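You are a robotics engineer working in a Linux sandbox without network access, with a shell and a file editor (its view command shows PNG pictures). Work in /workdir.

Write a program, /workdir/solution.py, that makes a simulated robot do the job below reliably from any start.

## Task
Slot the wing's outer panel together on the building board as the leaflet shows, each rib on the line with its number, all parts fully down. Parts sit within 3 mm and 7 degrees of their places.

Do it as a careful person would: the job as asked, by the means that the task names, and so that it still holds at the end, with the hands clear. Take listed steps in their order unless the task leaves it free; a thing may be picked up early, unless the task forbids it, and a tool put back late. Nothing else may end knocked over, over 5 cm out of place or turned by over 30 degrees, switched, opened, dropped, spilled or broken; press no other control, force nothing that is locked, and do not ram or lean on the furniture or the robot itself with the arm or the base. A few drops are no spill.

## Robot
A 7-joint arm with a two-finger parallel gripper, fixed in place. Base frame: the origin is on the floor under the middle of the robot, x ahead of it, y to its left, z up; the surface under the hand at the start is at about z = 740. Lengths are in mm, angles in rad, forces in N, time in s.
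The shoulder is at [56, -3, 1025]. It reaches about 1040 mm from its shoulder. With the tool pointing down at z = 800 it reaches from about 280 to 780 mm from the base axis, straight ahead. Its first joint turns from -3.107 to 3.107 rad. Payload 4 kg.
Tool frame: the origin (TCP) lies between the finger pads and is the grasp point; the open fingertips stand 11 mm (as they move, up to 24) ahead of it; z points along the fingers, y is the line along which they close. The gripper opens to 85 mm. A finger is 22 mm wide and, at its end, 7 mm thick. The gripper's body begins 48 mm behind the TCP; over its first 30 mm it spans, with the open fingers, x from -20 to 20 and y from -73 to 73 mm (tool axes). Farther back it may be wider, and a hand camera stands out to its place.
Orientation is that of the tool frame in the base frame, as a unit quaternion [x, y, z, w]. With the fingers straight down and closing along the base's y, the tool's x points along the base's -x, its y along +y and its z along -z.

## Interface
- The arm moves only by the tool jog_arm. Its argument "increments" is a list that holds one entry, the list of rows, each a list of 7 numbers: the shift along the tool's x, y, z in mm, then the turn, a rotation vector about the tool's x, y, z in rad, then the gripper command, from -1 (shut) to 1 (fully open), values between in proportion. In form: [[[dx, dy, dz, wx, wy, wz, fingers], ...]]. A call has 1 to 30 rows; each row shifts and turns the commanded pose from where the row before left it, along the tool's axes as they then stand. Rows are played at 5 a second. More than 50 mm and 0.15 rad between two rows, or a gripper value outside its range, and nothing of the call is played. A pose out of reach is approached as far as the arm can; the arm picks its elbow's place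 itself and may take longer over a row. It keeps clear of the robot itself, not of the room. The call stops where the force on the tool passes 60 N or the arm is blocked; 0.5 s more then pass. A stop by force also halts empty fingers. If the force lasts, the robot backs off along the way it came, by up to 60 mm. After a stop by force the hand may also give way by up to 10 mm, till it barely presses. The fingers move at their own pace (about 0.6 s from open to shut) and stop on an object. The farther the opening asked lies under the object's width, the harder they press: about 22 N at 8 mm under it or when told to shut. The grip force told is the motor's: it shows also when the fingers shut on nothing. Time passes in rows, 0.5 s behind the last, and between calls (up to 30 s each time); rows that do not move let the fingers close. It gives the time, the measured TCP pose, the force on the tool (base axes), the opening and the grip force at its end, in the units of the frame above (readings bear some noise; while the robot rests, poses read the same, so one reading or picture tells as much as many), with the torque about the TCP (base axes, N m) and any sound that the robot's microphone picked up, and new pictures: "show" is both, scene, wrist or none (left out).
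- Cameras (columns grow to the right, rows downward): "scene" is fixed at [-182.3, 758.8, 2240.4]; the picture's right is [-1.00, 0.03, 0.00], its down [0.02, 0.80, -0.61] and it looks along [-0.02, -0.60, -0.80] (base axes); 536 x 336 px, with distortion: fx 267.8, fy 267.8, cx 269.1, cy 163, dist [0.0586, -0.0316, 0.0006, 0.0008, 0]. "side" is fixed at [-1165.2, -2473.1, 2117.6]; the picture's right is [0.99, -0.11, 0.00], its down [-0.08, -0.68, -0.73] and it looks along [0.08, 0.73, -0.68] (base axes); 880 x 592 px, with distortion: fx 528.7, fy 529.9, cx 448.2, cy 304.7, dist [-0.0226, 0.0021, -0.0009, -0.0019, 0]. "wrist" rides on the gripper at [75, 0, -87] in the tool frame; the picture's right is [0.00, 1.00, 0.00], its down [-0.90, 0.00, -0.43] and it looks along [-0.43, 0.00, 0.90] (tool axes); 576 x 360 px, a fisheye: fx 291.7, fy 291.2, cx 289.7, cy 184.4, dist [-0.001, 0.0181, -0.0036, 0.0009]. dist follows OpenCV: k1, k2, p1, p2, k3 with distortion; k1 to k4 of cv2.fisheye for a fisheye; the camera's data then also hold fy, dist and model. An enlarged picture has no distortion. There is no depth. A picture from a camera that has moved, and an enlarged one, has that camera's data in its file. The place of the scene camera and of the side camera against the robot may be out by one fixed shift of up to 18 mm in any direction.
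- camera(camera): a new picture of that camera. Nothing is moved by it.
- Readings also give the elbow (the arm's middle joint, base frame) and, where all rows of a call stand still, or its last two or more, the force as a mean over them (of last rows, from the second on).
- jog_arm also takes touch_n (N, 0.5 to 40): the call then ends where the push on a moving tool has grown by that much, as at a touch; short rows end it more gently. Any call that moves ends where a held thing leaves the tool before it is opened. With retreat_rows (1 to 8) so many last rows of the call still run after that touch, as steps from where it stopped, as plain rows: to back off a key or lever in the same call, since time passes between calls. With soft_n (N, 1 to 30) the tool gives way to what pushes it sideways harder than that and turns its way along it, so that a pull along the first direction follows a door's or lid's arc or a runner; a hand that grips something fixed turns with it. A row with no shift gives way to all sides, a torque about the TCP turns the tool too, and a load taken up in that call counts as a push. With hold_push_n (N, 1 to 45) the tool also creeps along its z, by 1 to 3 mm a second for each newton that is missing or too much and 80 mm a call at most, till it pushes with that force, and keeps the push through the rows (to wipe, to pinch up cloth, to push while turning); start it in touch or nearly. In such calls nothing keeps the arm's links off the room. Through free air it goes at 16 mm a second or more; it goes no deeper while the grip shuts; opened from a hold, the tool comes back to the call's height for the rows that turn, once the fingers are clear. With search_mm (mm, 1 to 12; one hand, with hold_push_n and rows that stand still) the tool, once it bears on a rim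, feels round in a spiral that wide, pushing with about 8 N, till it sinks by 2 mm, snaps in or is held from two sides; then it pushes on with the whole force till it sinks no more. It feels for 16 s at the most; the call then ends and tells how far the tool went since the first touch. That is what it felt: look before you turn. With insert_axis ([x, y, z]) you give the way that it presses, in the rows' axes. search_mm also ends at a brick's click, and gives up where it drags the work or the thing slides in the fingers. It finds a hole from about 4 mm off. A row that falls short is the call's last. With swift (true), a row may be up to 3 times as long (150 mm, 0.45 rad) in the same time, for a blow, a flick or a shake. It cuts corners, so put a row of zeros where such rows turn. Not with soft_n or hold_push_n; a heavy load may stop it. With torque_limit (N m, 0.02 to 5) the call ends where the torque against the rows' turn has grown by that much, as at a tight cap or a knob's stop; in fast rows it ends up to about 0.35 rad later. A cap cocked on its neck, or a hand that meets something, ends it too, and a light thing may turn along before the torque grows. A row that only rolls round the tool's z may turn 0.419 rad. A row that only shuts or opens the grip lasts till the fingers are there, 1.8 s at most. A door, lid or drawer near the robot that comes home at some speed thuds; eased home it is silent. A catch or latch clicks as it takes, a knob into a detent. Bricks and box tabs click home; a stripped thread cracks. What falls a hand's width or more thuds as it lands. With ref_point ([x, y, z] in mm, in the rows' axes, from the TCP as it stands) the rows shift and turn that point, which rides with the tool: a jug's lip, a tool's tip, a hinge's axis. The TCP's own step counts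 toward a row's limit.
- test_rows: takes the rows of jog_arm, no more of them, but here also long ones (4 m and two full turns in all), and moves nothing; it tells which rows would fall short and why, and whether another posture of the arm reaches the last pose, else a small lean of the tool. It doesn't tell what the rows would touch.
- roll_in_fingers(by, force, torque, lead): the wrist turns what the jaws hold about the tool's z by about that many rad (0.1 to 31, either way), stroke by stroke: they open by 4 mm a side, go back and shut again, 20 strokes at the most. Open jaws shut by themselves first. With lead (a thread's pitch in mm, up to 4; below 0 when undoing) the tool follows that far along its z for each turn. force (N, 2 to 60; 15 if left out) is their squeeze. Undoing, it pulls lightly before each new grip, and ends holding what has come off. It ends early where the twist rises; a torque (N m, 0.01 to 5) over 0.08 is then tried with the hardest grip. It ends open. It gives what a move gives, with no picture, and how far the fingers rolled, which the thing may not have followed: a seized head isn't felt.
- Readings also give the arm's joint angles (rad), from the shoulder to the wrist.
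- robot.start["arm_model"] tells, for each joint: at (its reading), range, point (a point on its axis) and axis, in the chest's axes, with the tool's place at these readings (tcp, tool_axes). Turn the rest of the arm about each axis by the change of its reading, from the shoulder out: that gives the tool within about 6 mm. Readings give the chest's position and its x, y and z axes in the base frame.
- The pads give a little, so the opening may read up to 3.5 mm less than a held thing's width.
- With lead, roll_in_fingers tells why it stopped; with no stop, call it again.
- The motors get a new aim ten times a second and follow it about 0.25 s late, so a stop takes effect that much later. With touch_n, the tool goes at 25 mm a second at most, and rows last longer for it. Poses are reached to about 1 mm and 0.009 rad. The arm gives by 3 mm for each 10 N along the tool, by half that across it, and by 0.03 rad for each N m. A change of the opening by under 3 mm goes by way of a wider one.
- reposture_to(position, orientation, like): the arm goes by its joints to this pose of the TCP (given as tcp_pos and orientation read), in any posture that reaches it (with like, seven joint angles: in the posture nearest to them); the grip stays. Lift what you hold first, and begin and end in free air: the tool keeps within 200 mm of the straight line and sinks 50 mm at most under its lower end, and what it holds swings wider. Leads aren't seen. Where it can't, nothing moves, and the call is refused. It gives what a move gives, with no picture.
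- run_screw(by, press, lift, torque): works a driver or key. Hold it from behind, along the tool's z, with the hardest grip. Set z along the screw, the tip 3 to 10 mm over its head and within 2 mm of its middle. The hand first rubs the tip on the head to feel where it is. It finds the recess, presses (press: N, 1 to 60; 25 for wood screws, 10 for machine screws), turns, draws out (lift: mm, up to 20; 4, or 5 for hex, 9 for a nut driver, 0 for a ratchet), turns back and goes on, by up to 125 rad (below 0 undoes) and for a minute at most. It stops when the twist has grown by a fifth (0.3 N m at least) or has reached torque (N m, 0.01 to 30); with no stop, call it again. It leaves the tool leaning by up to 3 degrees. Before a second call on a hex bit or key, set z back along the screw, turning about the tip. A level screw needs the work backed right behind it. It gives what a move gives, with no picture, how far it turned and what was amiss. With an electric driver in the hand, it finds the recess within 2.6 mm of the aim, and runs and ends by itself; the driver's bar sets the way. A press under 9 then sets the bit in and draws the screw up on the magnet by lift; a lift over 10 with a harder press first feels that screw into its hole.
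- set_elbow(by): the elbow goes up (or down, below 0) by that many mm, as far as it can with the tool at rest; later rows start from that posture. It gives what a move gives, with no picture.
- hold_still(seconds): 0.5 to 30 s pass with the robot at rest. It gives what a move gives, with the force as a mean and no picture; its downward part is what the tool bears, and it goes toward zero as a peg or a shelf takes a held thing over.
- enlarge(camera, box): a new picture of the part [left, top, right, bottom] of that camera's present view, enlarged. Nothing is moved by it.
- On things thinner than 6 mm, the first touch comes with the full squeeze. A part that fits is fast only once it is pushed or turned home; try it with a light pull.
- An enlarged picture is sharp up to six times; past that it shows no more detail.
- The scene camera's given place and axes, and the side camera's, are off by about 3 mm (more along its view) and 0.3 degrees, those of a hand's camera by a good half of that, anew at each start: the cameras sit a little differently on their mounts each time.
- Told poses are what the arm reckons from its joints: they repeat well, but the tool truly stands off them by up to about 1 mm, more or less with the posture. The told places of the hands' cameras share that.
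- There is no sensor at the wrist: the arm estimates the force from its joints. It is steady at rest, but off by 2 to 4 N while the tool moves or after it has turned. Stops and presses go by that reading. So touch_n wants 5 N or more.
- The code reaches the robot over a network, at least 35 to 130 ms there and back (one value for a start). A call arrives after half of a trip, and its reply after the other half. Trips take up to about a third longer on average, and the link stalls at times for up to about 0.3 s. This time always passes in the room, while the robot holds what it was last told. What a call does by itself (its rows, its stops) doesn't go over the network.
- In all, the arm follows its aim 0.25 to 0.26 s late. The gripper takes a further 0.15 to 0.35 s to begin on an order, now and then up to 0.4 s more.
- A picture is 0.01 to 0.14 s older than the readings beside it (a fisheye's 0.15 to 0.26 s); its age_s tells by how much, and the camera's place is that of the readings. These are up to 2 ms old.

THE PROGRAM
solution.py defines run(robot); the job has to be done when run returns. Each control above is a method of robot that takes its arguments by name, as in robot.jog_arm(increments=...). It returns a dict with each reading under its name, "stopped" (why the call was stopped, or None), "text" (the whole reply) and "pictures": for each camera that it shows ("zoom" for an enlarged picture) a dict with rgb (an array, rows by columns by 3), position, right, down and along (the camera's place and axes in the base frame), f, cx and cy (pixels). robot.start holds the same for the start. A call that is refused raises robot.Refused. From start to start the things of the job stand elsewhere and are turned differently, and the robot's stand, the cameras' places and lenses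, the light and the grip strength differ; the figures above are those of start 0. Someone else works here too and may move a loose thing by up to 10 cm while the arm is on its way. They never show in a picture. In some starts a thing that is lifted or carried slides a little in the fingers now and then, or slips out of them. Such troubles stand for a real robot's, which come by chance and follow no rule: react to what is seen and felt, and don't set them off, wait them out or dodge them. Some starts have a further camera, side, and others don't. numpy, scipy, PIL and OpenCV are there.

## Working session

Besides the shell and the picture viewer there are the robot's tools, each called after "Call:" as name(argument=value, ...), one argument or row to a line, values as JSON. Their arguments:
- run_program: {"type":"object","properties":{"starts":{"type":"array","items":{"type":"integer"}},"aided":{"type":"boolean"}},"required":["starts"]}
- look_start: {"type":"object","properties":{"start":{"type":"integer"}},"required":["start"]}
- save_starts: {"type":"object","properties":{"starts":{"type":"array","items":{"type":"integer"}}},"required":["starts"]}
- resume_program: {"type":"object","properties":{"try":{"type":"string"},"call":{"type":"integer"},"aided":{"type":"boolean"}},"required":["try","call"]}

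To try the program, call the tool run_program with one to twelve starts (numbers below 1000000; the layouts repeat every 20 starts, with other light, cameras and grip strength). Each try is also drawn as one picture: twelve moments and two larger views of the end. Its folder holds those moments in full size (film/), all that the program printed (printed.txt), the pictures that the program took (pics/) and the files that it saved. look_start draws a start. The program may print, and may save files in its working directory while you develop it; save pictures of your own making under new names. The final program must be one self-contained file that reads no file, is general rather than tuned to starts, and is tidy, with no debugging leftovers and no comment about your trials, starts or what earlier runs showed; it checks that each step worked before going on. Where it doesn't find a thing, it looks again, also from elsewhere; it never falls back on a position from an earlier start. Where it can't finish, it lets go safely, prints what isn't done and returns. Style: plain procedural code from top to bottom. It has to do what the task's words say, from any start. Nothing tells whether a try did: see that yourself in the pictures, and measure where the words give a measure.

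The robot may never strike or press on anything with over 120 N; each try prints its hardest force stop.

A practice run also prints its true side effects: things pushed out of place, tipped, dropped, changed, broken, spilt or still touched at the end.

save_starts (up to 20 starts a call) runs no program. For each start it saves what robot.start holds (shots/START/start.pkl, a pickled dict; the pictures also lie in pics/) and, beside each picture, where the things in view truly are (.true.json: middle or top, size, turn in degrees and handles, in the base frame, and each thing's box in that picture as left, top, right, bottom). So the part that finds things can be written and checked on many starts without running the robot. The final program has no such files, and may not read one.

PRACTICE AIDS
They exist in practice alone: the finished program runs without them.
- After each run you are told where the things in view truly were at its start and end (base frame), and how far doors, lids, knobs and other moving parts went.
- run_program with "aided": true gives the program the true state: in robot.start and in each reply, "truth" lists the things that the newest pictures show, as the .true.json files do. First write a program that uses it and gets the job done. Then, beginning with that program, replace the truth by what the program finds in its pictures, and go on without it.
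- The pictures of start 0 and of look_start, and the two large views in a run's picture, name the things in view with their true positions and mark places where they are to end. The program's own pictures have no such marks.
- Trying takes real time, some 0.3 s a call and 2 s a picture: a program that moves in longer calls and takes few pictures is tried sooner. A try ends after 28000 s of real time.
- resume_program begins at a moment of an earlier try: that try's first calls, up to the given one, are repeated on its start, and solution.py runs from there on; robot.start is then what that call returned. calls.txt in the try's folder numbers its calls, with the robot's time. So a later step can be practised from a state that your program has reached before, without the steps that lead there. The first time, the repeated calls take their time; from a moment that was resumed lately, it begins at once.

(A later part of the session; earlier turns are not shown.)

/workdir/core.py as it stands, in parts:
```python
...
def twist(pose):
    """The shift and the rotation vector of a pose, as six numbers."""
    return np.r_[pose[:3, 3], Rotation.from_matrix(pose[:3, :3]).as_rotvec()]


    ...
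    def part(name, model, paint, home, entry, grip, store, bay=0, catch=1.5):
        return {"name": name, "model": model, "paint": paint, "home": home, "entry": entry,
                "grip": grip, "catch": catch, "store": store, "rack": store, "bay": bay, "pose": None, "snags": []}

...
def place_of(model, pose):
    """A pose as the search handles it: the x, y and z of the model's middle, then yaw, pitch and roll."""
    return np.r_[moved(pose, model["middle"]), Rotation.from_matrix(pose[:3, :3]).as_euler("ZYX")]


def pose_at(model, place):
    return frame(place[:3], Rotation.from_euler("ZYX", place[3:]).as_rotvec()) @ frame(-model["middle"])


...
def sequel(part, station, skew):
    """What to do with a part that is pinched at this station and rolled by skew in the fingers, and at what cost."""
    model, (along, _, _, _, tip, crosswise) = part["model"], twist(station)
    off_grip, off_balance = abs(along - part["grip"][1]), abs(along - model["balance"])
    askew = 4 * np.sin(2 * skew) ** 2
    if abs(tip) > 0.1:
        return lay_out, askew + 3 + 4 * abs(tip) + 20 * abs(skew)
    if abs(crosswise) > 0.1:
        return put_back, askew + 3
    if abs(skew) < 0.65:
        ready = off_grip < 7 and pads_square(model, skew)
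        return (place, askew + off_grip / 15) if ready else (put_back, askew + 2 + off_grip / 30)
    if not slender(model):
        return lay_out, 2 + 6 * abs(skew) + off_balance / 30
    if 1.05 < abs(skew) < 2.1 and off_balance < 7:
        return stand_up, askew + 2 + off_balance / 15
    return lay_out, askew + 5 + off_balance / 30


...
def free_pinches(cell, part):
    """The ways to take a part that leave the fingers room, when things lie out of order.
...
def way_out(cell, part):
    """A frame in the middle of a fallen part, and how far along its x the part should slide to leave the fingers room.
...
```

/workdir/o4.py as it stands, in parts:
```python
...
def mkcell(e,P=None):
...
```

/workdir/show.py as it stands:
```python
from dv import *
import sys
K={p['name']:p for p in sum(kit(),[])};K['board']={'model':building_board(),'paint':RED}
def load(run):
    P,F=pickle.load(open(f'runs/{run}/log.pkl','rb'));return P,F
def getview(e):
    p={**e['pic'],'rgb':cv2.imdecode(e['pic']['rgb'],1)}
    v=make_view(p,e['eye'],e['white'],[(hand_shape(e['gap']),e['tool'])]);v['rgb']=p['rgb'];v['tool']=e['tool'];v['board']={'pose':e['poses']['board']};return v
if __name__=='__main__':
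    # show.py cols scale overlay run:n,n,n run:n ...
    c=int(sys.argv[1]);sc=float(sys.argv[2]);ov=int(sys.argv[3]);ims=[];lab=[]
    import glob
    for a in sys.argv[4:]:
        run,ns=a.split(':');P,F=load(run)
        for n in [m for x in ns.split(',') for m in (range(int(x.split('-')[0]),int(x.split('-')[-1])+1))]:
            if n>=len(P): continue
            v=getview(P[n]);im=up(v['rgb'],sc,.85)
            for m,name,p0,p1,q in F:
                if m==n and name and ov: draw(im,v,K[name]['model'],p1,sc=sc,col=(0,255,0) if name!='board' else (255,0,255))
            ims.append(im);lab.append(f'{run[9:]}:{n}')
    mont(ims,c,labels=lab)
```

Call:
run_program(
  starts=[103,108,74,37,160,161,162,166,167,169,170,171],
  aided=true,
)

```text
start 103: the program ran to its end; ended at 534 s after 273 calls; force stops 0; side effects: none; picture: runs/031_start103/film.png
truly, at the start (base frame, mm): main spar middle [43.0, 438.0, 761.0], turned -43.0 degrees; thin spar cap middle [58.0, 454.0, 754.0], turned -43.0 degrees; leading edge middle [74.0, 471.0, 758.0], turned -43.0 degrees; rear spar middle [90.0, 489.0, 758.0], turned -43.0 degrees; trailing edge middle [109.0, 509.0, 757.0], turned -43.0 degrees; top spar middle [127.0, 529.0, 755.0], turned -43.0 degrees; wing rib middle [405.0, 455.0, 761.0], turned -55.0 degrees; wing rib middle [418.0, 429.0, 761.0], turned -55.0 degrees; wing rib middle [440.0, 411.0, 761.0], turned -55.0 degrees; wing rib middle [452.0, 385.0, 761.0], turned -55.0 degrees; wing rib middle [464.0, 359.0, 761.0], turned -55.0 degrees; wing rib middle [486.0, 341.0, 761.0], turned -55.0 degrees; wing rib middle [499.0, 315.0, 761.0], turned -55.0 degrees; wing rib middle [520.0, 296.0, 761.0], turned -55.0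 degrees; wing rib middle [529.0, 268.0, 761.0], turned -55.0 degrees; wing rib middle [549.0, 248.0, 761.0], turned -55.0 degrees
truly, at the end (base frame, mm): main spar middle [202.0, 589.0, 764.0], turned -45.0 degrees; thin spar cap middle [58.0, 454.0, 754.0], turned -42.0 degrees; leading edge middle [172.0, 559.0, 761.0], turned -43.0 degrees; rear spar middle [246.0, 633.0, 761.0], turned -45.0 degrees; trailing edge middle [73.0, 764.0, 766.0], turned -46.0 degrees; top spar middle [127.0, 530.0, 755.0], turned -42.0 degrees; wing rib middle [405.0, 455.0, 761.0], turned -55.0 degrees; wing rib middle [418.0, 429.0, 761.0], turned -55.0 degrees; wing rib middle [440.0, 411.0, 761.0], turned -55.0 degrees; wing rib middle [452.0, 385.0, 761.0], turned -55.0 degrees; wing rib middle [464.0, 359.0, 761.0], turned -55.0 degrees; wing rib middle [486.0, 341.0, 761.0], turned -55.0 degrees; wing rib middle [499.0, 315.0, 761.0], turned -55.0 degrees; wing rib middle [520.0, 296.0, 761.0], turned -55.0 degrees; wing rib middle [529.0, 268.0, 761.0], turned -55.0 degrees; wing rib middle [549.0, 248.0, 761.0], turned -55.0 degrees

start 108: the program ran to its end; ended at 517 s after 266 calls; force stops 0; side effects: none; picture: runs/031_start108/film.png
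truly, at the start (base frame, mm): main spar middle [253.0, 454.0, 761.0], turned -44.0 degrees; thin spar cap middle [269.0, 470.0, 754.0], turned -44.0 degrees; leading edge middle [285.0, 486.0, 758.0], turned -44.0 degrees; rear spar middle [302.0, 503.0, 758.0], turned -44.0 degrees; trailing edge middle [321.0, 523.0, 757.0], turned -44.0 degrees; top spar middle [340.0, 543.0, 755.0], turned -44.0 degrees; wing rib middle [609.0, 445.0, 761.0], turned -53.0 degrees; wing rib middle [622.0, 419.0, 761.0], turned -53.0 degrees; wing rib middle [645.0, 402.0, 761.0], turned -53.0 degrees; wing rib middle [658.0, 376.0, 761.0], turned -53.0 degrees; wing rib middle [671.0, 351.0, 761.0], turned -53.0 degrees; wing rib middle [694.0, 333.0, 761.0], turned -53.0 degrees; wing rib middle [707.0, 308.0, 761.0], turned -53.0 degrees; wing rib middle [728.0, 289.0, 761.0], turned -53.0 degrees; wing rib middle [739.0, 262.0, 761.0], turned -53.0 degrees; wing rib middle [759.0, 242.0, 761.0], turned -53.0 degrees
truly, at the end (base frame, mm): main spar middle [379.0, 624.0, 764.0], turned -45.0 degrees; thin spar cap middle [293.0, 444.0, 754.0], turned -44.0 degrees; leading edge middle [349.0, 594.0, 761.0], turned -43.0 degrees; rear spar middle [423.0, 668.0, 761.0], turned -45.0 degrees; trailing edge middle [344.0, 496.0, 763.0], turned -45.0 degrees; top spar middle [364.0, 517.0, 755.0], turned -44.0 degrees; wing rib middle [609.0, 445.0, 761.0], turned -53.0 degrees; wing rib middle [622.0, 419.0, 761.0], turned -53.0 degrees; wing rib middle [645.0, 402.0, 761.0], turned -53.0 degrees; wing rib middle [658.0, 376.0, 761.0], turned -53.0 degrees; wing rib middle [671.0, 351.0, 761.0], turned -53.0 degrees; wing rib middle [694.0, 333.0, 761.0], turned -53.0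 degrees; wing rib middle [707.0, 308.0, 761.0], turned -53.0 degrees; wing rib middle [728.0, 289.0, 761.0], turned -53.0 degrees; wing rib middle [739.0, 262.0, 761.0], turned -53.0 degrees; wing rib middle [759.0, 242.0, 761.0], turned -53.0 degrees

start 74: the program ran to its end; ended at 470 s after 228 calls; force stops 0; side effects: none; picture: runs/031_start74/film.png
truly, at the start (base frame, mm): main spar middle [265.0, 361.0, 761.0], turned -46.0 degrees; thin spar cap middle [281.0, 377.0, 754.0], turned -46.0 degrees; leading edge middle [298.0, 393.0, 758.0], turned -46.0 degrees; rear spar middle [315.0, 409.0, 758.0], turned -46.0 degrees; trailing edge middle [335.0, 429.0, 757.0], turned -46.0 degrees; top spar middle [355.0, 447.0, 755.0], turned -46.0 degrees; wing rib middle [597.0, 381.0, 761.0], turned -38.0 degrees; wing rib middle [617.0, 361.0, 761.0], turned -38.0 degrees; wing rib middle [644.0, 349.0, 761.0], turned -38.0 degrees; wing rib middle [662.0, 328.0, 761.0], turned -38.0 degrees; wing rib middle [682.0, 307.0, 761.0], turned -38.0 degrees; wing rib middle [709.0, 296.0, 761.0], turned -38.0 degrees; wing rib middle [728.0, 275.0, 761.0], turned -38.0 degrees; wing rib middle [753.0, 263.0, 761.0], turned -38.0 degrees; wing rib middle [771.0, 239.0, 761.0], turned -38.0 degrees; wing rib middle [796.0, 226.0, 761.0], turned -38.0 degrees
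truly, at the end (base frame, mm): main spar middle [378.0, 554.0, 764.0], turned -45.0 degrees; thin spar cap middle [285.0, 381.0, 754.0], turned -46.0 degrees; leading edge middle [348.0, 524.0, 761.0], turned -43.0 degrees; rear spar middle [422.0, 598.0, 761.0], turned -45.0 degrees; trailing edge middle [341.0, 432.0, 757.0], turned -46.0 degrees; top spar middle [359.0, 451.0, 755.0], turned -46.0 degrees; wing rib middle [597.0, 381.0, 761.0], turned -38.0 degrees; wing rib middle [617.0, 361.0, 761.0], turned -38.0 degrees; wing rib middle [644.0, 349.0, 761.0], turned -38.0 degrees; wing rib middle [662.0, 328.0, 761.0], turned -38.0 degrees; wing rib middle [682.0, 307.0, 761.0], turned -38.0 degrees; wing rib middle [709.0, 296.0, 761.0], turned -38.0 degrees; wing rib middle [728.0, 275.0, 761.0], turned -38.0 degrees; wing rib middle [753.0, 263.0, 761.0], turned -38.0 degrees; wing rib middle [771.0, 239.0, 761.0], turned -38.0 degrees; wing rib middle [796.0, 226.0, 761.0], turned -38.0 degrees

start 37: the program ran to its end; ended at 503 s after 268 calls; force stops 0; side effects: wp trail is still touched; picture: runs/031_start37/film.png
truly, at the start (base frame, mm): main spar middle [234.0, 317.0, 761.0], turned -48.0 degrees; thin spar cap middle [250.0, 332.0, 754.0], turned -48.0 degrees; leading edge middle [267.0, 348.0, 758.0], turned -48.0 degrees; rear spar middle [285.0, 364.0, 758.0], turned -48.0 degrees; trailing edge middle [306.0, 382.0, 757.0], turned -48.0 degrees; top spar middle [326.0, 401.0, 755.0], turned -48.0 degrees; wing rib middle [587.0, 326.0, 761.0], turned -46.0 degrees; wing rib middle [604.0, 302.0, 761.0], turned -46.0 degrees; wing rib middle [629.0, 288.0, 761.0], turned -46.0 degrees; wing rib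 middle [644.0, 263.0, 761.0], turned -46.0 degrees; wing rib middle [660.0, 240.0, 761.0], turned -46.0 degrees; wing rib middle [685.0, 225.0, 761.0], turned -46.0 degrees; wing rib middle [701.0, 202.0, 761.0], turned -46.0 degrees; wing rib middle [725.0, 186.0, 761.0], turned -46.0 degrees; wing rib middle [739.0, 160.0, 761.0], turned -46.0 degrees; wing rib middle [761.0, 143.0, 761.0], turned -46.0 degrees
truly, at the end (base frame, mm): main spar middle [379.0, 483.0, 764.0], turned -45.0 degrees; thin spar cap middle [251.0, 333.0, 754.0], turned -48.0 degrees; leading edge middle [349.0, 453.0, 761.0], turned -43.0 degrees; rear spar middle [423.0, 527.0, 761.0], turned -45.0 degrees; trailing edge middle [302.0, 589.0, 766.0], turned -46.0 degrees; top spar middle [327.0, 401.0, 755.0], turned -48.0 degrees; wing rib middle [587.0, 326.0, 761.0], turned -46.0 degrees; wing rib middle [604.0, 302.0, 761.0], turned -46.0 degrees; wing rib middle [629.0, 288.0, 761.0], turned -46.0 degrees; wing rib middle [644.0, 263.0, 761.0], turned -46.0 degrees; wing rib middle [660.0, 240.0, 761.0], turned -46.0 degrees; wing rib middle [685.0, 225.0, 761.0], turned -46.0 degrees; wing rib middle [701.0, 202.0, 761.0], turned -46.0 degrees; wing rib middle [725.0, 186.0, 761.0], turned -46.0 degrees; wing rib middle [739.0, 160.0, 761.0], turned -46.0 degrees; wing rib middle [761.0, 143.0, 761.0], turned -46.0 degrees

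start 160: the program ran to its end; ended at 445 s after 197 calls; force stops 0; side effects: none; picture: runs/031_start160/film.png
truly, at the start (base frame, mm): main spar middle [301.0, 111.0, 761.0], turned -90.0 degrees; thin spar cap middle [323.0, 111.0, 754.0], turned -90.0 degrees; leading edge middle [346.0, 111.0, 758.0], turned -90.0 degrees; rear spar middle [370.0, 111.0, 758.0], turned -90.0 degrees; trailing edge middle [398.0, 112.0, 757.0], turned -90.0 degrees; top spar middle [425.0, 112.0, 755.0], turned -90.0 degrees; wing rib middle [535.0, -215.0, 761.0], turned -79.0 degrees; wing rib middle [536.0, -244.0, 761.0], turned -79.0 degrees; wing rib middle [549.0, -270.0, 761.0], turned -79.0 degrees; wing rib middle [549.0, -298.0, 761.0], turned -79.0 degrees; wing rib middle [550.0, -326.0, 761.0], turned -79.0 degrees; wing rib middle [563.0, -352.0, 761.0], turned -79.0 degrees; wing rib middle [564.0, -381.0, 761.0], turned -79.0 degrees; wing rib middle [574.0, -407.0, 761.0], turned -79.0 degrees; wing rib middle [572.0, -436.0, 761.0], turned -79.0 degrees; wing rib middle [582.0, -463.0, 761.0], turned -79.0 degrees
truly, at the end (base frame, mm): main spar middle [509.0, 75.0, 764.0], turned -90.0 degrees; thin spar cap middle [324.0, 111.0, 754.0], turned -89.0 degrees; leading edge middle [467.0, 74.0, 761.0], turned -88.0 degrees; rear spar middle [571.0, 74.0, 761.0], turned -90.0 degrees; trailing edge middle [434.0, 108.0, 762.0], turned -88.0 degrees; top spar middle [426.0, 112.0, 755.0], turned -90.0 degrees; wing rib middle [535.0, -215.0, 761.0], turned -79.0 degrees; wing rib middle [536.0, -244.0, 761.0], turned -79.0 degrees; wing rib middle [549.0, -270.0, 761.0], turned -79.0 degrees; wing rib middle [549.0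, -298.0, 761.0], turned -79.0 degrees; wing rib middle [563.0, -352.0, 761.0], turned -79.0 degrees; wing rib middle [564.0, -381.0, 761.0], turned -79.0 degrees; wing rib middle [574.0, -407.0, 761.0], turned -79.0 degrees; wing rib middle [582.0, -463.0, 761.0], turned -79.0 degrees; root brace middle [379.0, -286.0, 752.0], turned -86.0 degrees; servo mount middle [323.0, -290.0, 755.0], turned -86.0 degrees

start 161: the program ran to its end; ended at 492 s after 249 calls; force stops 0; side effects: none; picture: runs/031_start161/film.png
truly, at the start (base frame, mm): main spar middle [232.0, 386.0, 761.0], turned -43.0 degrees; thin spar cap middle [247.0, 402.0, 754.0], turned -43.0 degrees; leading edge middle [263.0, 419.0, 758.0], turned -43.0 degrees; rear spar middle [279.0, 436.0, 758.0], turned -43.0 degrees; trailing edge middle [298.0, 457.0, 757.0], turned -43.0 degrees; top spar middle [317.0, 476.0, 755.0], turned -43.0 degrees; wing rib middle [622.0, 384.0, 761.0], turned -53.0 degrees; wing rib middle [636.0, 359.0, 761.0], turned -53.0 degrees; wing rib middle [659.0, 342.0, 761.0], turned -53.0 degrees; wing rib middle [672.0, 316.0, 761.0], turned -53.0 degrees; wing rib middle [685.0, 291.0, 761.0], turned -53.0 degrees; wing rib middle [708.0, 274.0, 761.0], turned -53.0 degrees; wing rib middle [722.0, 249.0, 761.0], turned -53.0 degrees; wing rib middle [743.0, 230.0, 761.0], turned -53.0 degrees; wing rib middle [754.0, 203.0, 761.0], turned -53.0 degrees; wing rib middle [774.0, 183.0, 761.0], turned -53.0 degrees
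truly, at the end (base frame, mm): main spar middle [378.0, 554.0, 764.0], turned -45.0 degrees; thin spar cap middle [253.0, 405.0, 754.0], turned -41.0 degrees; leading edge middle [349.0, 524.0, 761.0], turned -43.0 degrees; rear spar middle [422.0, 598.0, 761.0], turned -45.0 degrees; trailing edge middle [439.0, 547.0, 756.0], turned -43.0 degrees; top spar middle [320.0, 483.0, 755.0], turned -41.0 degrees; wing rib middle [622.0, 384.0, 761.0], turned -53.0 degrees; wing rib middle [636.0, 359.0, 761.0], turned -53.0 degrees; wing rib middle [659.0, 342.0, 761.0], turned -53.0 degrees; wing rib middle [672.0, 316.0, 761.0], turned -53.0 degrees; wing rib middle [685.0, 291.0, 761.0], turned -53.0 degrees; wing rib middle [708.0, 274.0, 761.0], turned -53.0 degrees; wing rib middle [722.0, 249.0, 761.0], turned -53.0 degrees; wing rib middle [743.0, 230.0, 761.0], turned -53.0 degrees; wing rib middle [754.0, 203.0, 761.0], turned -53.0 degrees; wing rib middle [774.0, 183.0, 761.0], turned -53.0 degrees

start 162: the program ran to its end; ended at 463 s after 210 calls; force stops 0; side effects: wp trail is still touched; picture: runs/031_start162/film.png
truly, at the start (base frame, mm): main spar middle [289.0, 195.0, 761.0], turned -91.0 degrees; thin spar cap middle [311.0, 195.0, 754.0], turned -91.0 degrees; leading edge middle [334.0, 194.0, 758.0], turned -91.0 degrees; rear spar middle [358.0, 194.0, 758.0], turned -91.0 degrees; trailing edge middle [386.0, 193.0, 757.0], turned -91.0 degrees; top spar middle [413.0, 193.0, 755.0], turned -91.0 degrees; wing rib middle [507.0, -104.0, 761.0], turned -81.0 degrees; wing rib middle [507.0, -133.0, 761.0], turned -81.0 degrees; wing rib middle [520.0, -159.0, 761.0], turned -81.0 degrees; wing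 rib middle [519.0, -188.0, 761.0], turned -81.0 degrees; wing rib middle [519.0, -216.0, 761.0], turned -81.0 degrees; wing rib middle [531.0, -242.0, 761.0], turned -81.0 degrees; wing rib middle [531.0, -271.0, 761.0], turned -81.0 degrees; wing rib middle [542.0, -297.0, 761.0], turned -81.0 degrees; wing rib middle [539.0, -326.0, 761.0], turned -81.0 degrees; wing rib middle [547.0, -353.0, 761.0], turned -81.0 degrees
truly, at the end (base frame, mm): main spar middle [509.0, 174.0, 764.0], turned -90.0 degrees; thin spar cap middle [311.0, 195.0, 754.0], turned -91.0 degrees; leading edge middle [467.0, 174.0, 761.0], turned -88.0 degrees; rear spar middle [571.0, 174.0, 761.0], turned -90.0 degrees; trailing edge middle [386.0, 192.0, 787.0], turned -91.0 degrees; top spar middle [413.0, 192.0, 755.0], turned -91.0 degrees; wing rib middle [507.0, -104.0, 761.0], turned -81.0 degrees; wing rib middle [507.0, -133.0, 761.0], turned -81.0 degrees; wing rib middle [520.0, -159.0, 761.0], turned -81.0 degrees; wing rib middle [519.0, -188.0, 761.0], turned -81.0 degrees; wing rib middle [519.0, -216.0, 761.0], turned -81.0 degrees; wing rib middle [531.0, -242.0, 761.0], turned -81.0 degrees; wing rib middle [531.0, -271.0, 761.0], turned -81.0 degrees; wing rib middle [542.0, -297.0, 761.0], turned -81.0 degrees; wing rib middle [539.0, -326.0, 761.0], turned -81.0 degrees; wing rib middle [547.0, -353.0, 761.0], turned -81.0 degrees

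start 166: the program ran to its end; ended at 473 s after 213 calls; force stops 0; side effects: wp trail is still touched; picture: runs/031_start166/film.png
truly, at the start (base frame, mm): main spar middle [77.0, 412.0, 761.0], turned -44.0 degrees; thin spar cap middle [92.0, 428.0, 754.0], turned -44.0 degrees; leading edge middle [108.0, 444.0, 758.0], turned -44.0 degrees; rear spar middle [125.0, 462.0, 758.0], turned -44.0 degrees; trailing edge middle [144.0, 482.0, 757.0], turned -44.0 degrees; top spar middle [163.0, 501.0, 755.0], turned -44.0 degrees; wing rib middle [459.0, 427.0, 761.0], turned -49.0 degrees; wing rib middle [474.0, 403.0, 761.0], turned -49.0 degrees; wing rib middle [498.0, 387.0, 761.0], turned -49.0 degrees; wing rib middle [512.0, 362.0, 761.0], turned -49.0 degrees; wing rib middle [527.0, 338.0, 761.0], turned -49.0 degrees; wing rib middle [551.0, 321.0, 761.0], turned -49.0 degrees; wing rib middle [566.0, 297.0, 761.0], turned -49.0 degrees; wing rib middle [588.0, 280.0, 761.0], turned -49.0 degrees; wing rib middle [601.0, 253.0, 761.0], turned -49.0 degrees; wing rib middle [622.0, 235.0, 761.0], turned -49.0 degrees
truly, at the end (base frame, mm): main spar middle [237.0, 554.0, 764.0], turned -45.0 degrees; thin spar cap middle [93.0, 428.0, 754.0], turned -44.0 degrees; leading edge middle [208.0, 524.0, 761.0], turned -43.0 degrees; rear spar middle [280.0, 598.0, 761.0], turned -45.0 degrees; trailing edge middle [241.0, 604.0, 756.0], turned -44.0 degrees; top spar middle [163.0, 502.0, 755.0], turned -44.0 degrees; wing rib middle [459.0, 427.0, 761.0], turned -49.0 degrees; wing rib middle [474.0, 403.0, 761.0], turned -49.0 degrees; wing rib middle [498.0, 387.0, 761.0], turned -49.0 degrees; wing rib middle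 [512.0, 362.0, 761.0], turned -49.0 degrees; wing rib middle [527.0, 338.0, 761.0], turned -49.0 degrees; wing rib middle [551.0, 321.0, 761.0], turned -49.0 degrees; wing rib middle [566.0, 297.0, 761.0], turned -49.0 degrees; wing rib middle [588.0, 280.0, 761.0], turned -49.0 degrees; wing rib middle [601.0, 253.0, 761.0], turned -49.0 degrees; wing rib middle [622.0, 235.0, 761.0], turned -49.0 degrees

start 167: the program ran to its end; ended at 493 s after 251 calls; force stops 0; side effects: none; picture: runs/031_start167/film.png
truly, at the start (base frame, mm): main spar middle [228.0, 405.0, 761.0], turned -46.0 degrees; thin spar cap middle [243.0, 420.0, 754.0], turned -46.0 degrees; leading edge middle [260.0, 436.0, 758.0], turned -46.0 degrees; rear spar middle [277.0, 453.0, 758.0], turned -46.0 degrees; trailing edge middle [297.0, 473.0, 757.0], turned -46.0 degrees; top spar middle [316.0, 492.0, 755.0], turned -46.0 degrees; wing rib middle [570.0, 409.0, 761.0], turned -39.0 degrees; wing rib middle [589.0, 388.0, 761.0], turned -39.0 degrees; wing rib middle [616.0, 377.0, 761.0], turned -39.0 degrees; wing rib middle [634.0, 355.0, 761.0], turned -39.0 degrees; wing rib middle [653.0, 334.0, 761.0], turned -39.0 degrees; wing rib middle [680.0, 322.0, 761.0], turned -39.0 degrees; wing rib middle [699.0, 301.0, 761.0], turned -39.0 degrees; wing rib middle [724.0, 288.0, 761.0], turned -39.0 degrees; wing rib middle [741.0, 264.0, 761.0], turned -39.0 degrees; wing rib middle [766.0, 250.0, 761.0], turned -39.0 degrees
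truly, at the end (base frame, mm): main spar middle [378.0, 554.0, 764.0], turned -45.0 degrees; thin spar cap middle [243.0, 419.0, 754.0], turned -46.0 degrees; leading edge middle [348.0, 524.0, 761.0], turned -43.0 degrees; rear spar middle [422.0, 597.0, 761.0], turned -45.0 degrees; trailing edge middle [351.0, 716.0, 766.0], turned -49.0 degrees; top spar middle [316.0, 491.0, 755.0], turned -46.0 degrees; wing rib middle [570.0, 409.0, 761.0], turned -39.0 degrees; wing rib middle [589.0, 388.0, 761.0], turned -39.0 degrees; wing rib middle [616.0, 377.0, 761.0], turned -39.0 degrees; wing rib middle [634.0, 355.0, 761.0], turned -39.0 degrees; wing rib middle [653.0, 334.0, 761.0], turned -39.0 degrees; wing rib middle [680.0, 322.0, 761.0], turned -39.0 degrees; wing rib middle [699.0, 301.0, 761.0], turned -39.0 degrees; wing rib middle [724.0, 288.0, 761.0], turned -39.0 degrees; wing rib middle [741.0, 264.0, 761.0], turned -39.0 degrees; wing rib middle [766.0, 250.0, 761.0], turned -39.0 degrees

start 169: the program ran to its end; ended at 403 s after 191 calls; force stops 0; side effects: none; picture: runs/031_start169/film.png
truly, at the start (base frame, mm): main spar middle [159.0, 407.0, 761.0], turned -45.0 degrees; thin spar cap middle [175.0, 422.0, 754.0], turned -45.0 degrees; leading edge middle [191.0, 438.0, 758.0], turned -45.0 degrees; rear spar middle [208.0, 455.0, 758.0], turned -45.0 degrees; trailing edge middle [228.0, 475.0, 757.0], turned -45.0 degrees; top spar middle [247.0, 494.0, 755.0], turned -45.0 degrees; wing rib middle [545.0, 392.0, 761.0], turned -42.0 degrees; wing rib middle [563.0, 370.0, 761.0], turned -42.0 degrees; wing rib middle [589.0, 357.0, 761.0], turned -42.0 degrees; wing rib middle [606.0, 334.0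, 761.0], turned -42.0 degrees; wing rib middle [624.0, 313.0, 761.0], turned -42.0 degrees; wing rib middle [650.0, 300.0, 761.0], turned -42.0 degrees; wing rib middle [668.0, 278.0, 761.0], turned -42.0 degrees; wing rib middle [693.0, 263.0, 761.0], turned -42.0 degrees; wing rib middle [708.0, 239.0, 761.0], turned -42.0 degrees; wing rib middle [732.0, 223.0, 761.0], turned -42.0 degrees
truly, at the end (base frame, mm): main spar middle [307.0, 554.0, 764.0], turned -45.0 degrees; thin spar cap middle [174.0, 421.0, 754.0], turned -45.0 degrees; leading edge middle [277.0, 524.0, 761.0], turned -43.0 degrees; rear spar middle [351.0, 598.0, 761.0], turned -45.0 degrees; trailing edge middle [320.0, 572.0, 760.0], turned -45.0 degrees; top spar middle [246.0, 493.0, 755.0], turned -45.0 degrees; wing rib middle [545.0, 392.0, 761.0], turned -42.0 degrees; wing rib middle [563.0, 370.0, 761.0], turned -42.0 degrees; wing rib middle [589.0, 357.0, 761.0], turned -42.0 degrees; wing rib middle [606.0, 334.0, 761.0], turned -42.0 degrees; wing rib middle [624.0, 313.0, 761.0], turned -42.0 degrees; wing rib middle [650.0, 300.0, 761.0], turned -42.0 degrees; wing rib middle [668.0, 278.0, 761.0], turned -42.0 degrees; wing rib middle [693.0, 263.0, 761.0], turned -42.0 degrees; wing rib middle [708.0, 239.0, 761.0], turned -42.0 degrees; wing rib middle [732.0, 223.0, 761.0], turned -42.0 degrees

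start 170: the program ran to its end; ended at 479 s after 230 calls; force stops 0; side effects: none; picture: runs/031_start170/film.png
truly, at the start (base frame, mm): main spar middle [113.0, 436.0, 761.0], turned -43.0 degrees; thin spar cap middle [129.0, 452.0, 754.0], turned -43.0 degrees; leading edge middle [144.0, 469.0, 758.0], turned -43.0 degrees; rear spar middle [161.0, 486.0, 758.0], turned -43.0 degrees; trailing edge middle [180.0, 507.0, 757.0], turned -43.0 degrees; top spar middle [198.0, 526.0, 755.0], turned -43.0 degrees; wing rib middle [485.0, 468.0, 761.0], turned -50.0 degrees; wing rib middle [499.0, 443.0, 761.0], turned -50.0 degrees; wing rib middle [523.0, 427.0, 761.0], turned -50.0 degrees; wing rib middle [537.0, 402.0, 761.0], turned -50.0 degrees; wing rib middle [551.0, 377.0, 761.0], turned -50.0 degrees; wing rib middle [575.0, 361.0, 761.0], turned -50.0 degrees; wing rib middle [590.0, 336.0, 761.0], turned -50.0 degrees; wing rib middle [612.0, 318.0, 761.0], turned -50.0 degrees; wing rib middle [624.0, 292.0, 761.0], turned -50.0 degrees; wing rib middle [645.0, 273.0, 761.0], turned -50.0 degrees
truly, at the end (base frame, mm): main spar middle [272.0, 589.0, 764.0], turned -45.0 degrees; thin spar cap middle [130.0, 457.0, 754.0], turned -45.0 degrees; leading edge middle [243.0, 559.0, 761.0], turned -43.0 degrees; rear spar middle [316.0, 633.0, 761.0], turned -45.0 degrees; trailing edge middle [356.0, 672.0, 760.0], turned -50.0 degrees; top spar middle [202.0, 530.0, 755.0], turned -45.0 degrees; wing rib middle [485.0, 468.0, 761.0], turned -50.0 degrees; wing rib middle [499.0, 443.0, 761.0], turned -50.0 degrees; wing rib middle [173.0, 745.0, 769.0], turned -45.0 degrees; wing rib middle [537.0, 402.0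, 761.0], turned -50.0 degrees; wing rib middle [551.0, 377.0, 761.0], turned -50.0 degrees; wing rib middle [575.0, 361.0, 761.0], turned -50.0 degrees; wing rib middle [590.0, 336.0, 761.0], turned -50.0 degrees; wing rib middle [612.0, 318.0, 761.0], turned -50.0 degrees; wing rib middle [624.0, 292.0, 761.0], turned -50.0 degrees; wing rib middle [645.0, 273.0, 761.0], turned -50.0 degrees

start 171: the program ran to its end; ended at 508 s after 256 calls; force stops 0; side effects: none; picture: runs/031_start171/film.png
truly, at the start (base frame, mm): main spar middle [192.0, 422.0, 761.0], turned -44.0 degrees; thin spar cap middle [208.0, 438.0, 754.0], turned -44.0 degrees; leading edge middle [223.0, 454.0, 758.0], turned -44.0 degrees; rear spar middle [240.0, 472.0, 758.0], turned -44.0 degrees; trailing edge middle [259.0, 492.0, 757.0], turned -44.0 degrees; top spar middle [278.0, 512.0, 755.0], turned -44.0 degrees; wing rib middle [565.0, 406.0, 761.0], turned -43.0 degrees; wing rib middle [583.0, 383.0, 761.0], turned -43.0 degrees; wing rib middle [609.0, 370.0, 761.0], turned -43.0 degrees; wing rib middle [625.0, 347.0, 761.0], turned -43.0 degrees; wing rib middle [643.0, 324.0, 761.0], turned -43.0 degrees; wing rib middle [668.0, 311.0, 761.0], turned -43.0 degrees; wing rib middle [686.0, 288.0, 761.0], turned -43.0 degrees; wing rib middle [710.0, 273.0, 761.0], turned -43.0 degrees; wing rib middle [725.0, 248.0, 761.0], turned -43.0 degrees; wing rib middle [748.0, 232.0, 761.0], turned -43.0 degrees
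truly, at the end (base frame, mm): main spar middle [342.0, 589.0, 764.0], turned -45.0 degrees; thin spar cap middle [211.0, 441.0, 754.0], turned -43.0 degrees; leading edge middle [313.0, 559.0, 761.0], turned -43.0 degrees; rear spar middle [387.0, 632.0, 761.0], turned -45.0 degrees; trailing edge middle [262.0, 496.0, 757.0], turned -43.0 degrees; top spar middle [281.0, 516.0, 755.0], turned -43.0 degrees; wing rib middle [565.0, 406.0, 761.0], turned -43.0 degrees; wing rib middle [583.0, 383.0, 761.0], turned -43.0 degrees; wing rib middle [609.0, 370.0, 761.0], turned -43.0 degrees; wing rib middle [625.0, 347.0, 761.0], turned -43.0 degrees; wing rib middle [643.0, 324.0, 761.0], turned -43.0 degrees; wing rib middle [668.0, 311.0, 761.0], turned -43.0 degrees; wing rib middle [686.0, 288.0, 761.0], turned -43.0 degrees; wing rib middle [710.0, 273.0, 761.0], turned -43.0 degrees; wing rib middle [725.0, 248.0, 761.0], turned -43.0 degrees; wing rib middle [748.0, 232.0, 761.0], turned -43.0 degrees
```

```bash
cd /workdir; cp -r src src_031; python3 dr.py 031 | sed 's/short//g; s/put_back/PB/g; s/lay_out/LO/g; s/DROP L lost/DROP/g;s/DROP lost/DROP/g; s/trailing edge/TE/g'
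```

```text
== 031_start37 
   [27]TE: DROP [32]S(z760 p0 r0 a0) ? hunt1.06 [36]S(z766 p-0 r90 a0.97) nofree [36]SLIDE(h37,-1,-45)
   [38]rib 1: [43]S(z765 p-0 r90 a0.95) nofree [43]SLIDE(h36,1,45)
   [45]rib 1: nofree [47]SLIDE(h37,1,45)
   [49]rib 1: nofree [51]SLIDE(h37,1,45)
   [53]rib 1: nofree [55]SLIDE(h36,1,45)
   [57]rib 1: [62]S(z765 p-0 r90 a0.98) nofree [62]SLIDE(h36,1,45)
   [64]rib 1: nofree [66]SLIDE(h36,1,45) limit END[66]
== 031_start74 
   [27]TE: DROP [32]S(z765 p3 r22 a0.89) G(0.1 place x-5 z-1 sk0.0) DROP [37]S(z772 p-4 r-0 a0.96) G(-0.8 place x5 z-1 sk0.0) DROP [42]S(z765 p-0 r25 a0.91) G(-0.3 place x0 z0 sk-0.1) DROP [47]S(z763 p-0 r19 a0.88) G(2.3 PB x0 z-0 sk-0.3) put2.32 [52]S(z756 p0 r4 a0.97) nofree [52]SLIDE(h20,-1,-45) limit END[52]
== 031_start103 
   [27]TE: DROP [32]S(z768 p0 r90 a0.9) nofree [32]SLIDE(h39,1,45)
   [34]rib 1: [39]S(z767 p0 r90 a0.93) nofree [39]SLIDE(h38,1,45)
   [41]rib 1: [46]S(z766 p-0 r90 a0.97) nofree [46]SLIDE(h37,1,45)
   [48]rib 1: [53]S(z766 p-0 r90 a0.93) nofree [53]SLIDE(h38,1,45)
   [55]rib 1: [60]S(z767 p-0 r90 a0.91) nofree [60]SLIDE(h38,1,45)
   [62]rib 1: [67]S(z767 p-0 r90 a0.95) nofree [67]SLIDE(h38,1,45)
   [68]top spar: limit END[68]
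== 031_start108 
   [27]TE: DROP [32]S(z766 p-0 r37 a0.95) nofree [32]SLIDE(h32,-1,-45)
   [34]rib 1: [39]S(z763 p1 r-168 a0.89) nofree [39]SLIDE(h30,-1,-45)
   [41]rib 1: [46]S(z764 p1 r-168 a0.89) nofree [46]SLIDE(h31,-1,-45)
   [48]rib 1: [53]S(z764 p1 r-169 a0.88) nofree [53]SLIDE(h30,-1,-45)
   [55]rib 1: [60]S(z764 p1 r-169 a0.91) G(-0.4 LO x190 z6 sk2.8) L laid-0.73 0.01 -2.54 [65]S(z763 p0 r89 a0.98) nofree [65]SLIDE(h34,-1,-45)
   [67]rib 1: limit END[67]
== 031_start160 
   [27]TE: DROP [32]S(z766 p-0 r35 a0.97) nofree [32]SLIDE(h31,1,45)
   [34]rib 1: [39]S(z762 p-0 r-170 a0.83) G(-0.3 LO x-190 z6 sk2.9) laid-2.46 -0.24 -2.44 [44]S(z760 p-1 r10 a0.84) G(0.1 place x0 z-1 sk0.0) DROP [49]S(z761 p0 r-2 a0.83) limit END[49]
== 031_start161 
   [27]TE: DROP [32]S(z760 p0 r0 a0) ? hunt0.85 [36]S(z761 p-1 r-148 a0.92) G(-0.1 LO x-35 z8 sk2.7) laid-2.07 -0.13 -2.35 [41]S(z759 p-1 r-177 a0.99) G(-0.6 LO x0 z10 sk-2.8) [46]S(z761 p-0 r15 a0.88) G(0.6 place x0 z-1 sk0.0) DROP [51]S(z757 p-0 r-164 a0.97) nofree [51]SLIDE(h25,-1,-45)
   [53]rib 1: [58]S(z756 p-0 r-164 a0.88) nofree [58]SLIDE(h24,-1,-45)
   [60]rib 1: [65]S(z757 p-0 r-164 a0.88) limit END[65]
== 031_start162 
   [23]leading edge: seat-2.56
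   [27]TE: DROP [32]S(z760 p0 r0 a0) ? hunt0.89 [36]S(z760 p-0 r-1 a0.85) G(1.0 PB x95 z-0 sk-0.1) put0.07 G(0.6 place x0 z-1 sk-0.0) DROP [43]S(z760 p-0 r0 a0.96) nofree [43]SLIDE(h25,1,45)
   [45]rib 1: [50]S(z760 p-0 r-1 a0.89) G(1.1 PB x-180 z-1 sk0.0) limit END[50]
== 031_start166 
   [23]leading edge: seat-3.06
   [27]TE: DROP [32]S(z758 p0 r39 a0.73) nofree [32]SLIDE(h24,1,45)
   [34]rib 1: [39]S(z756 p-0 r-164 a0.85) nofree [39]SLIDE(h24,1,45)
   [41]rib 1: [46]S(z756 p-0 r-165 a0.82) nofree [46]SLIDE(h23,-1,-8)
   [48]rib 1: [53]S(z756 p-0 r-165 a0.83) G(0.4 LO x-185 z6 sk2.9) limit END[53]
== 031_start167 
   [27]TE: DROP [32]S(z760 p0 r0 a0) ? hunt0.75 [36]S(z773 p-4 r-4 a0.91) G(-0.5 place x0 z-1 sk-0.0) DROP [41]S(z766 p-0 r90 a0.93) nofree [41]SLIDE(h37,1,45)
   [43]rib 1: [48]S(z766 p-0 r90 a0.95) nofree [48]SLIDE(h37,1,45)
   [50]rib 1: [55]S(z765 p-0 r90 a0.96) nofree [55]SLIDE(h36,1,45)
   [57]rib 1: [62]S(z766 p-0 r90 a0.96) nofree [62]SLIDE(h37,1,45)
   [64]rib 1: [69]S(z766 p-0 r90 a0.94) nofree [69]SLIDE(h37,1,45) limit END[69]
== 031_start169 
   [27]TE: DROP [32]S(z772 p0 r115 a0.66) nofree [32]SLIDE(h44,-1,-45)
   [34]rib 1: [39]S(z760 p-0 r0 a0.84) nofree [39]SLIDE(h24,1,9)
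   [41]rib 1: [46]S(z760 p0 r-0 a0.84) nofree [46]SLIDE(h24,1,9)
   [48]rib 1: limit END[48]
== 031_start170 
   [15]main spar: seat-3.75
   [27]TE: L claimed REAL [32]S(z772 p-3 r24 a0.62) G(1.4 place x-5 z0 sk-0.1) [32]missed12.0 [37]S(z764 p-0 r26 a0.89) G(-0.4 PB x-65 z-1 sk-0.4) put1.89 [42]S(z759 p1 r1 a0.95) G(-0.1 place x0 z-1 sk-0.0) seat0.2
   [46]rib 1: limit END[48]
== 031_start171 
   [15]main spar: seat-2.99
   [27]TE: DROP [32]S(z760 p0 r0 a0) ? hunt0.94 [36]S(z760 p-0 r-1 a0.88) G(0.6 PB x60 z-1 sk0.0) put-0.23 G(-0.8 place x0 z-2 sk0.1) DROP [43]S(z763 p-0 r24 a0.91) nofree [47]SLIDE(h27,-1,-45)
   [49]rib 1: [54]S(z763 p0 r21 a0.88) G(1.9 PB x-5 z0 sk-0.4) put2.62 [59]S(z756 p-0 r1 a0.9) limit END[59]
```

```bash
cd /workdir && cat > o8.py <<'E'
# plan only, from the pose that the run found (state at the next picture)
from o4 import *
def one(a):
    run,n,name=a.split(':');n=int(n);P,F=load(run);c=mkcell(P[n],P);part=[p for p in c['parts'] if p['name']==name][0]
    import re
    l=[l for l in open(f'runs/{run}/notes.txt') if l.startswith(f'[{n}] studied')][0]
    v=np.array([float(x) for x in re.findall(r'\[([^\[\]]*)\]',l)[1].split()]);part['pose']=pose_at(part['model'],v/(1,1,1,57.3,57.3,57.3));part['rack']=None;part['snags']=[]
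    s=a[4:-len(name)]+' B'+str((place_of(part['model'],inv(c['board']['pose'])@part['pose'])*(1,1,1,57.3,57.3,57.3)).round(1).tolist())
    W=sorted(free_pinches(c,part),key=lambda w:w[0])
    for w in W[:1]: s+=f'  c{w[0]:.1f} {twist(w[1])[:4].round(1).tolist()} w{w[2]:.1f} o{w[3]:.1f} {w[4].__name__} {len(W)}'
    t,sh=way_out(c,part);return s+' way '+str((inv(c['board']['pose'])[:2,:3]@t[:3,0]*sh).round())
if __name__=='__main__':
    with Pool(2) as p: print('\n'.join(p.map(one,sys.argv[1:],1)))
E
cat > te.sh <<'E'
A=(); for c in 161:51 161:58 161:65 166:32 166:39 166:46 108:32 108:39 108:46 108:53 108:65 169:32 169:39 169:46 74:52 171:43 162:43 160:32 37:36 103:32 167:41; do A+=("031_start$c:trailing edge"); done; OMP_NUM_THREADS=1 python3 o8.py "${A[@]}"
E
bash te.sh; python3 - <<'E'
import pickle,numpy as np
for r in ('74','171','170'):
    R=pickle.load(open(f'/workdir/runs/031_start{r}/read.pkl','rb'))
    o=[];last=None
    for t,T,j,g,f,x in R:
        if t>180 and 16<g<26 and (last is None or abs(g-last)>0.3): o.append((round(t),g))
        last=g
    print(r,o)
E
grep -B2 -A2 "REAL" runs/031_start170/notes.txt | cut -c1-170
```

```text
start161:51: B[14.8, 28.7, 1.3, 2.3, -0.1, -164.3] way [45.  2.]
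start161:58: B[34.5, 34.4, 0.5, 2.3, -0.1, -164.1] way [45.  2.]
start161:65: B[47.6, 37.9, 1.2, 2.1, -0.1, -164.3]  c23.4 [185.0, 0.4, 6.3, 2.9] w23.8 o29.8 lay_out 84 way [45.  2.]
start166:32: B[-18.4, 31.8, 2.6, 1.8, 0.2, 39.0] way [-45.  -1.]
start166:39: B[-22.8, 36.5, 1.2, 1.7, -0.0, -164.1] way [-45.  -1.]
start166:46: B[-32.8, 38.1, 0.8, 1.1, -0.0, -164.9] way [ 0. -8.]
start108:32: B[20.8, -16.2, 11.9, -0.4, -0.3, 36.6] way [45. -0.]
start108:39: B[23.2, -15.3, 8.9, -0.8, 0.7, -167.6] way [45. -1.]
start108:46: B[24.1, -15.1, 9.5, -0.8, 1.0, -167.9] way [45. -1.]
start108:53: B[25.2, -15.3, 9.1, -0.8, 0.9, -168.6] way [45. -1.]
start108:65: B[31.2, -114.9, 8.1, 0.6, 0.1, 89.2] way [45.  0.]
start169:32: B[7.6, 2.1, 16.9, -0.3, 0.1, 114.7] way [45. -0.]
start169:39: B[-4.2, 21.8, 4.7, -0.5, 0.0, 0.1] way [0. 9.]
start169:46: B[-3.8, 21.8, 4.5, -0.5, 0.0, -0.4] way [0. 9.]
start74:52: B[59.3, -112.7, 1.7, -1.3, 0.0, 3.9]  c19.6 [155.0, 1.2, -3.4, 0.2] w22.2 o25.2 put_back 33 way [45. -1.]
start171:43: B[15.3, 88.1, 8.0, -2.5, -0.1, 24.5]  c5.6 [-40.0, -1.9, 0.6, -0.4] w24.0 o30.0 put_back 124 way [45. -2.]
start162:43: B[-5.4, 38.4, 4.7, -1.5, 0.0, 0.1]  c37.1 [180.0, -0.0, -1.0, -0.0] w22.0 o25.0 put_back 6 way [-45.   1.]
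start160:32: B[-22.6, -17.8, 11.1, 0.6, -0.1, 35.1] way [-45.  -0.]
start37:36: B[12.6, 21.0, 11.2, -1.2, -0.0, 89.9] way [45. -1.]
start103:32: B[-0.8, 27.5, 13.3, -2.4, 0.1, 90.2] way [-45.   2.]
start167:41: B[18.1, 87.9, 10.9, -4.5, -0.1, 89.7] way [-45.   3.]
74 [(209, 22.1), (271, 22.1), (320, 24.8), (323, 22.1), (364, 23.1), (406, 24.1)]
171 [(197, 22.0), (257, 24.8), (261, 22.0), (296, 22.0), (450, 23.9), (508, 23.9)]
170 [(228, 22.0), (291, 25.6), (349, 23.6), (412, 24.9), (416, 22.0)]
[27] EVENT 231.9 stopped in row 9: the held thing left the tool; the commande [347.5, 643.1, 847.2] 12.0 [0.4, -1.3, 1.1] {}
[27] SHORT [  2.7 -11.3 -24.3   3.8   3.1  -8.6]
[27] claimed REAL
[29] check trailing edge [ 11.9  -1.7   0.8   0.   -0.3 -20. ] 0.0 0.25 241.1
[32] study trailing edge [ 0.  44.5 41.2 43.7 48. ]
```

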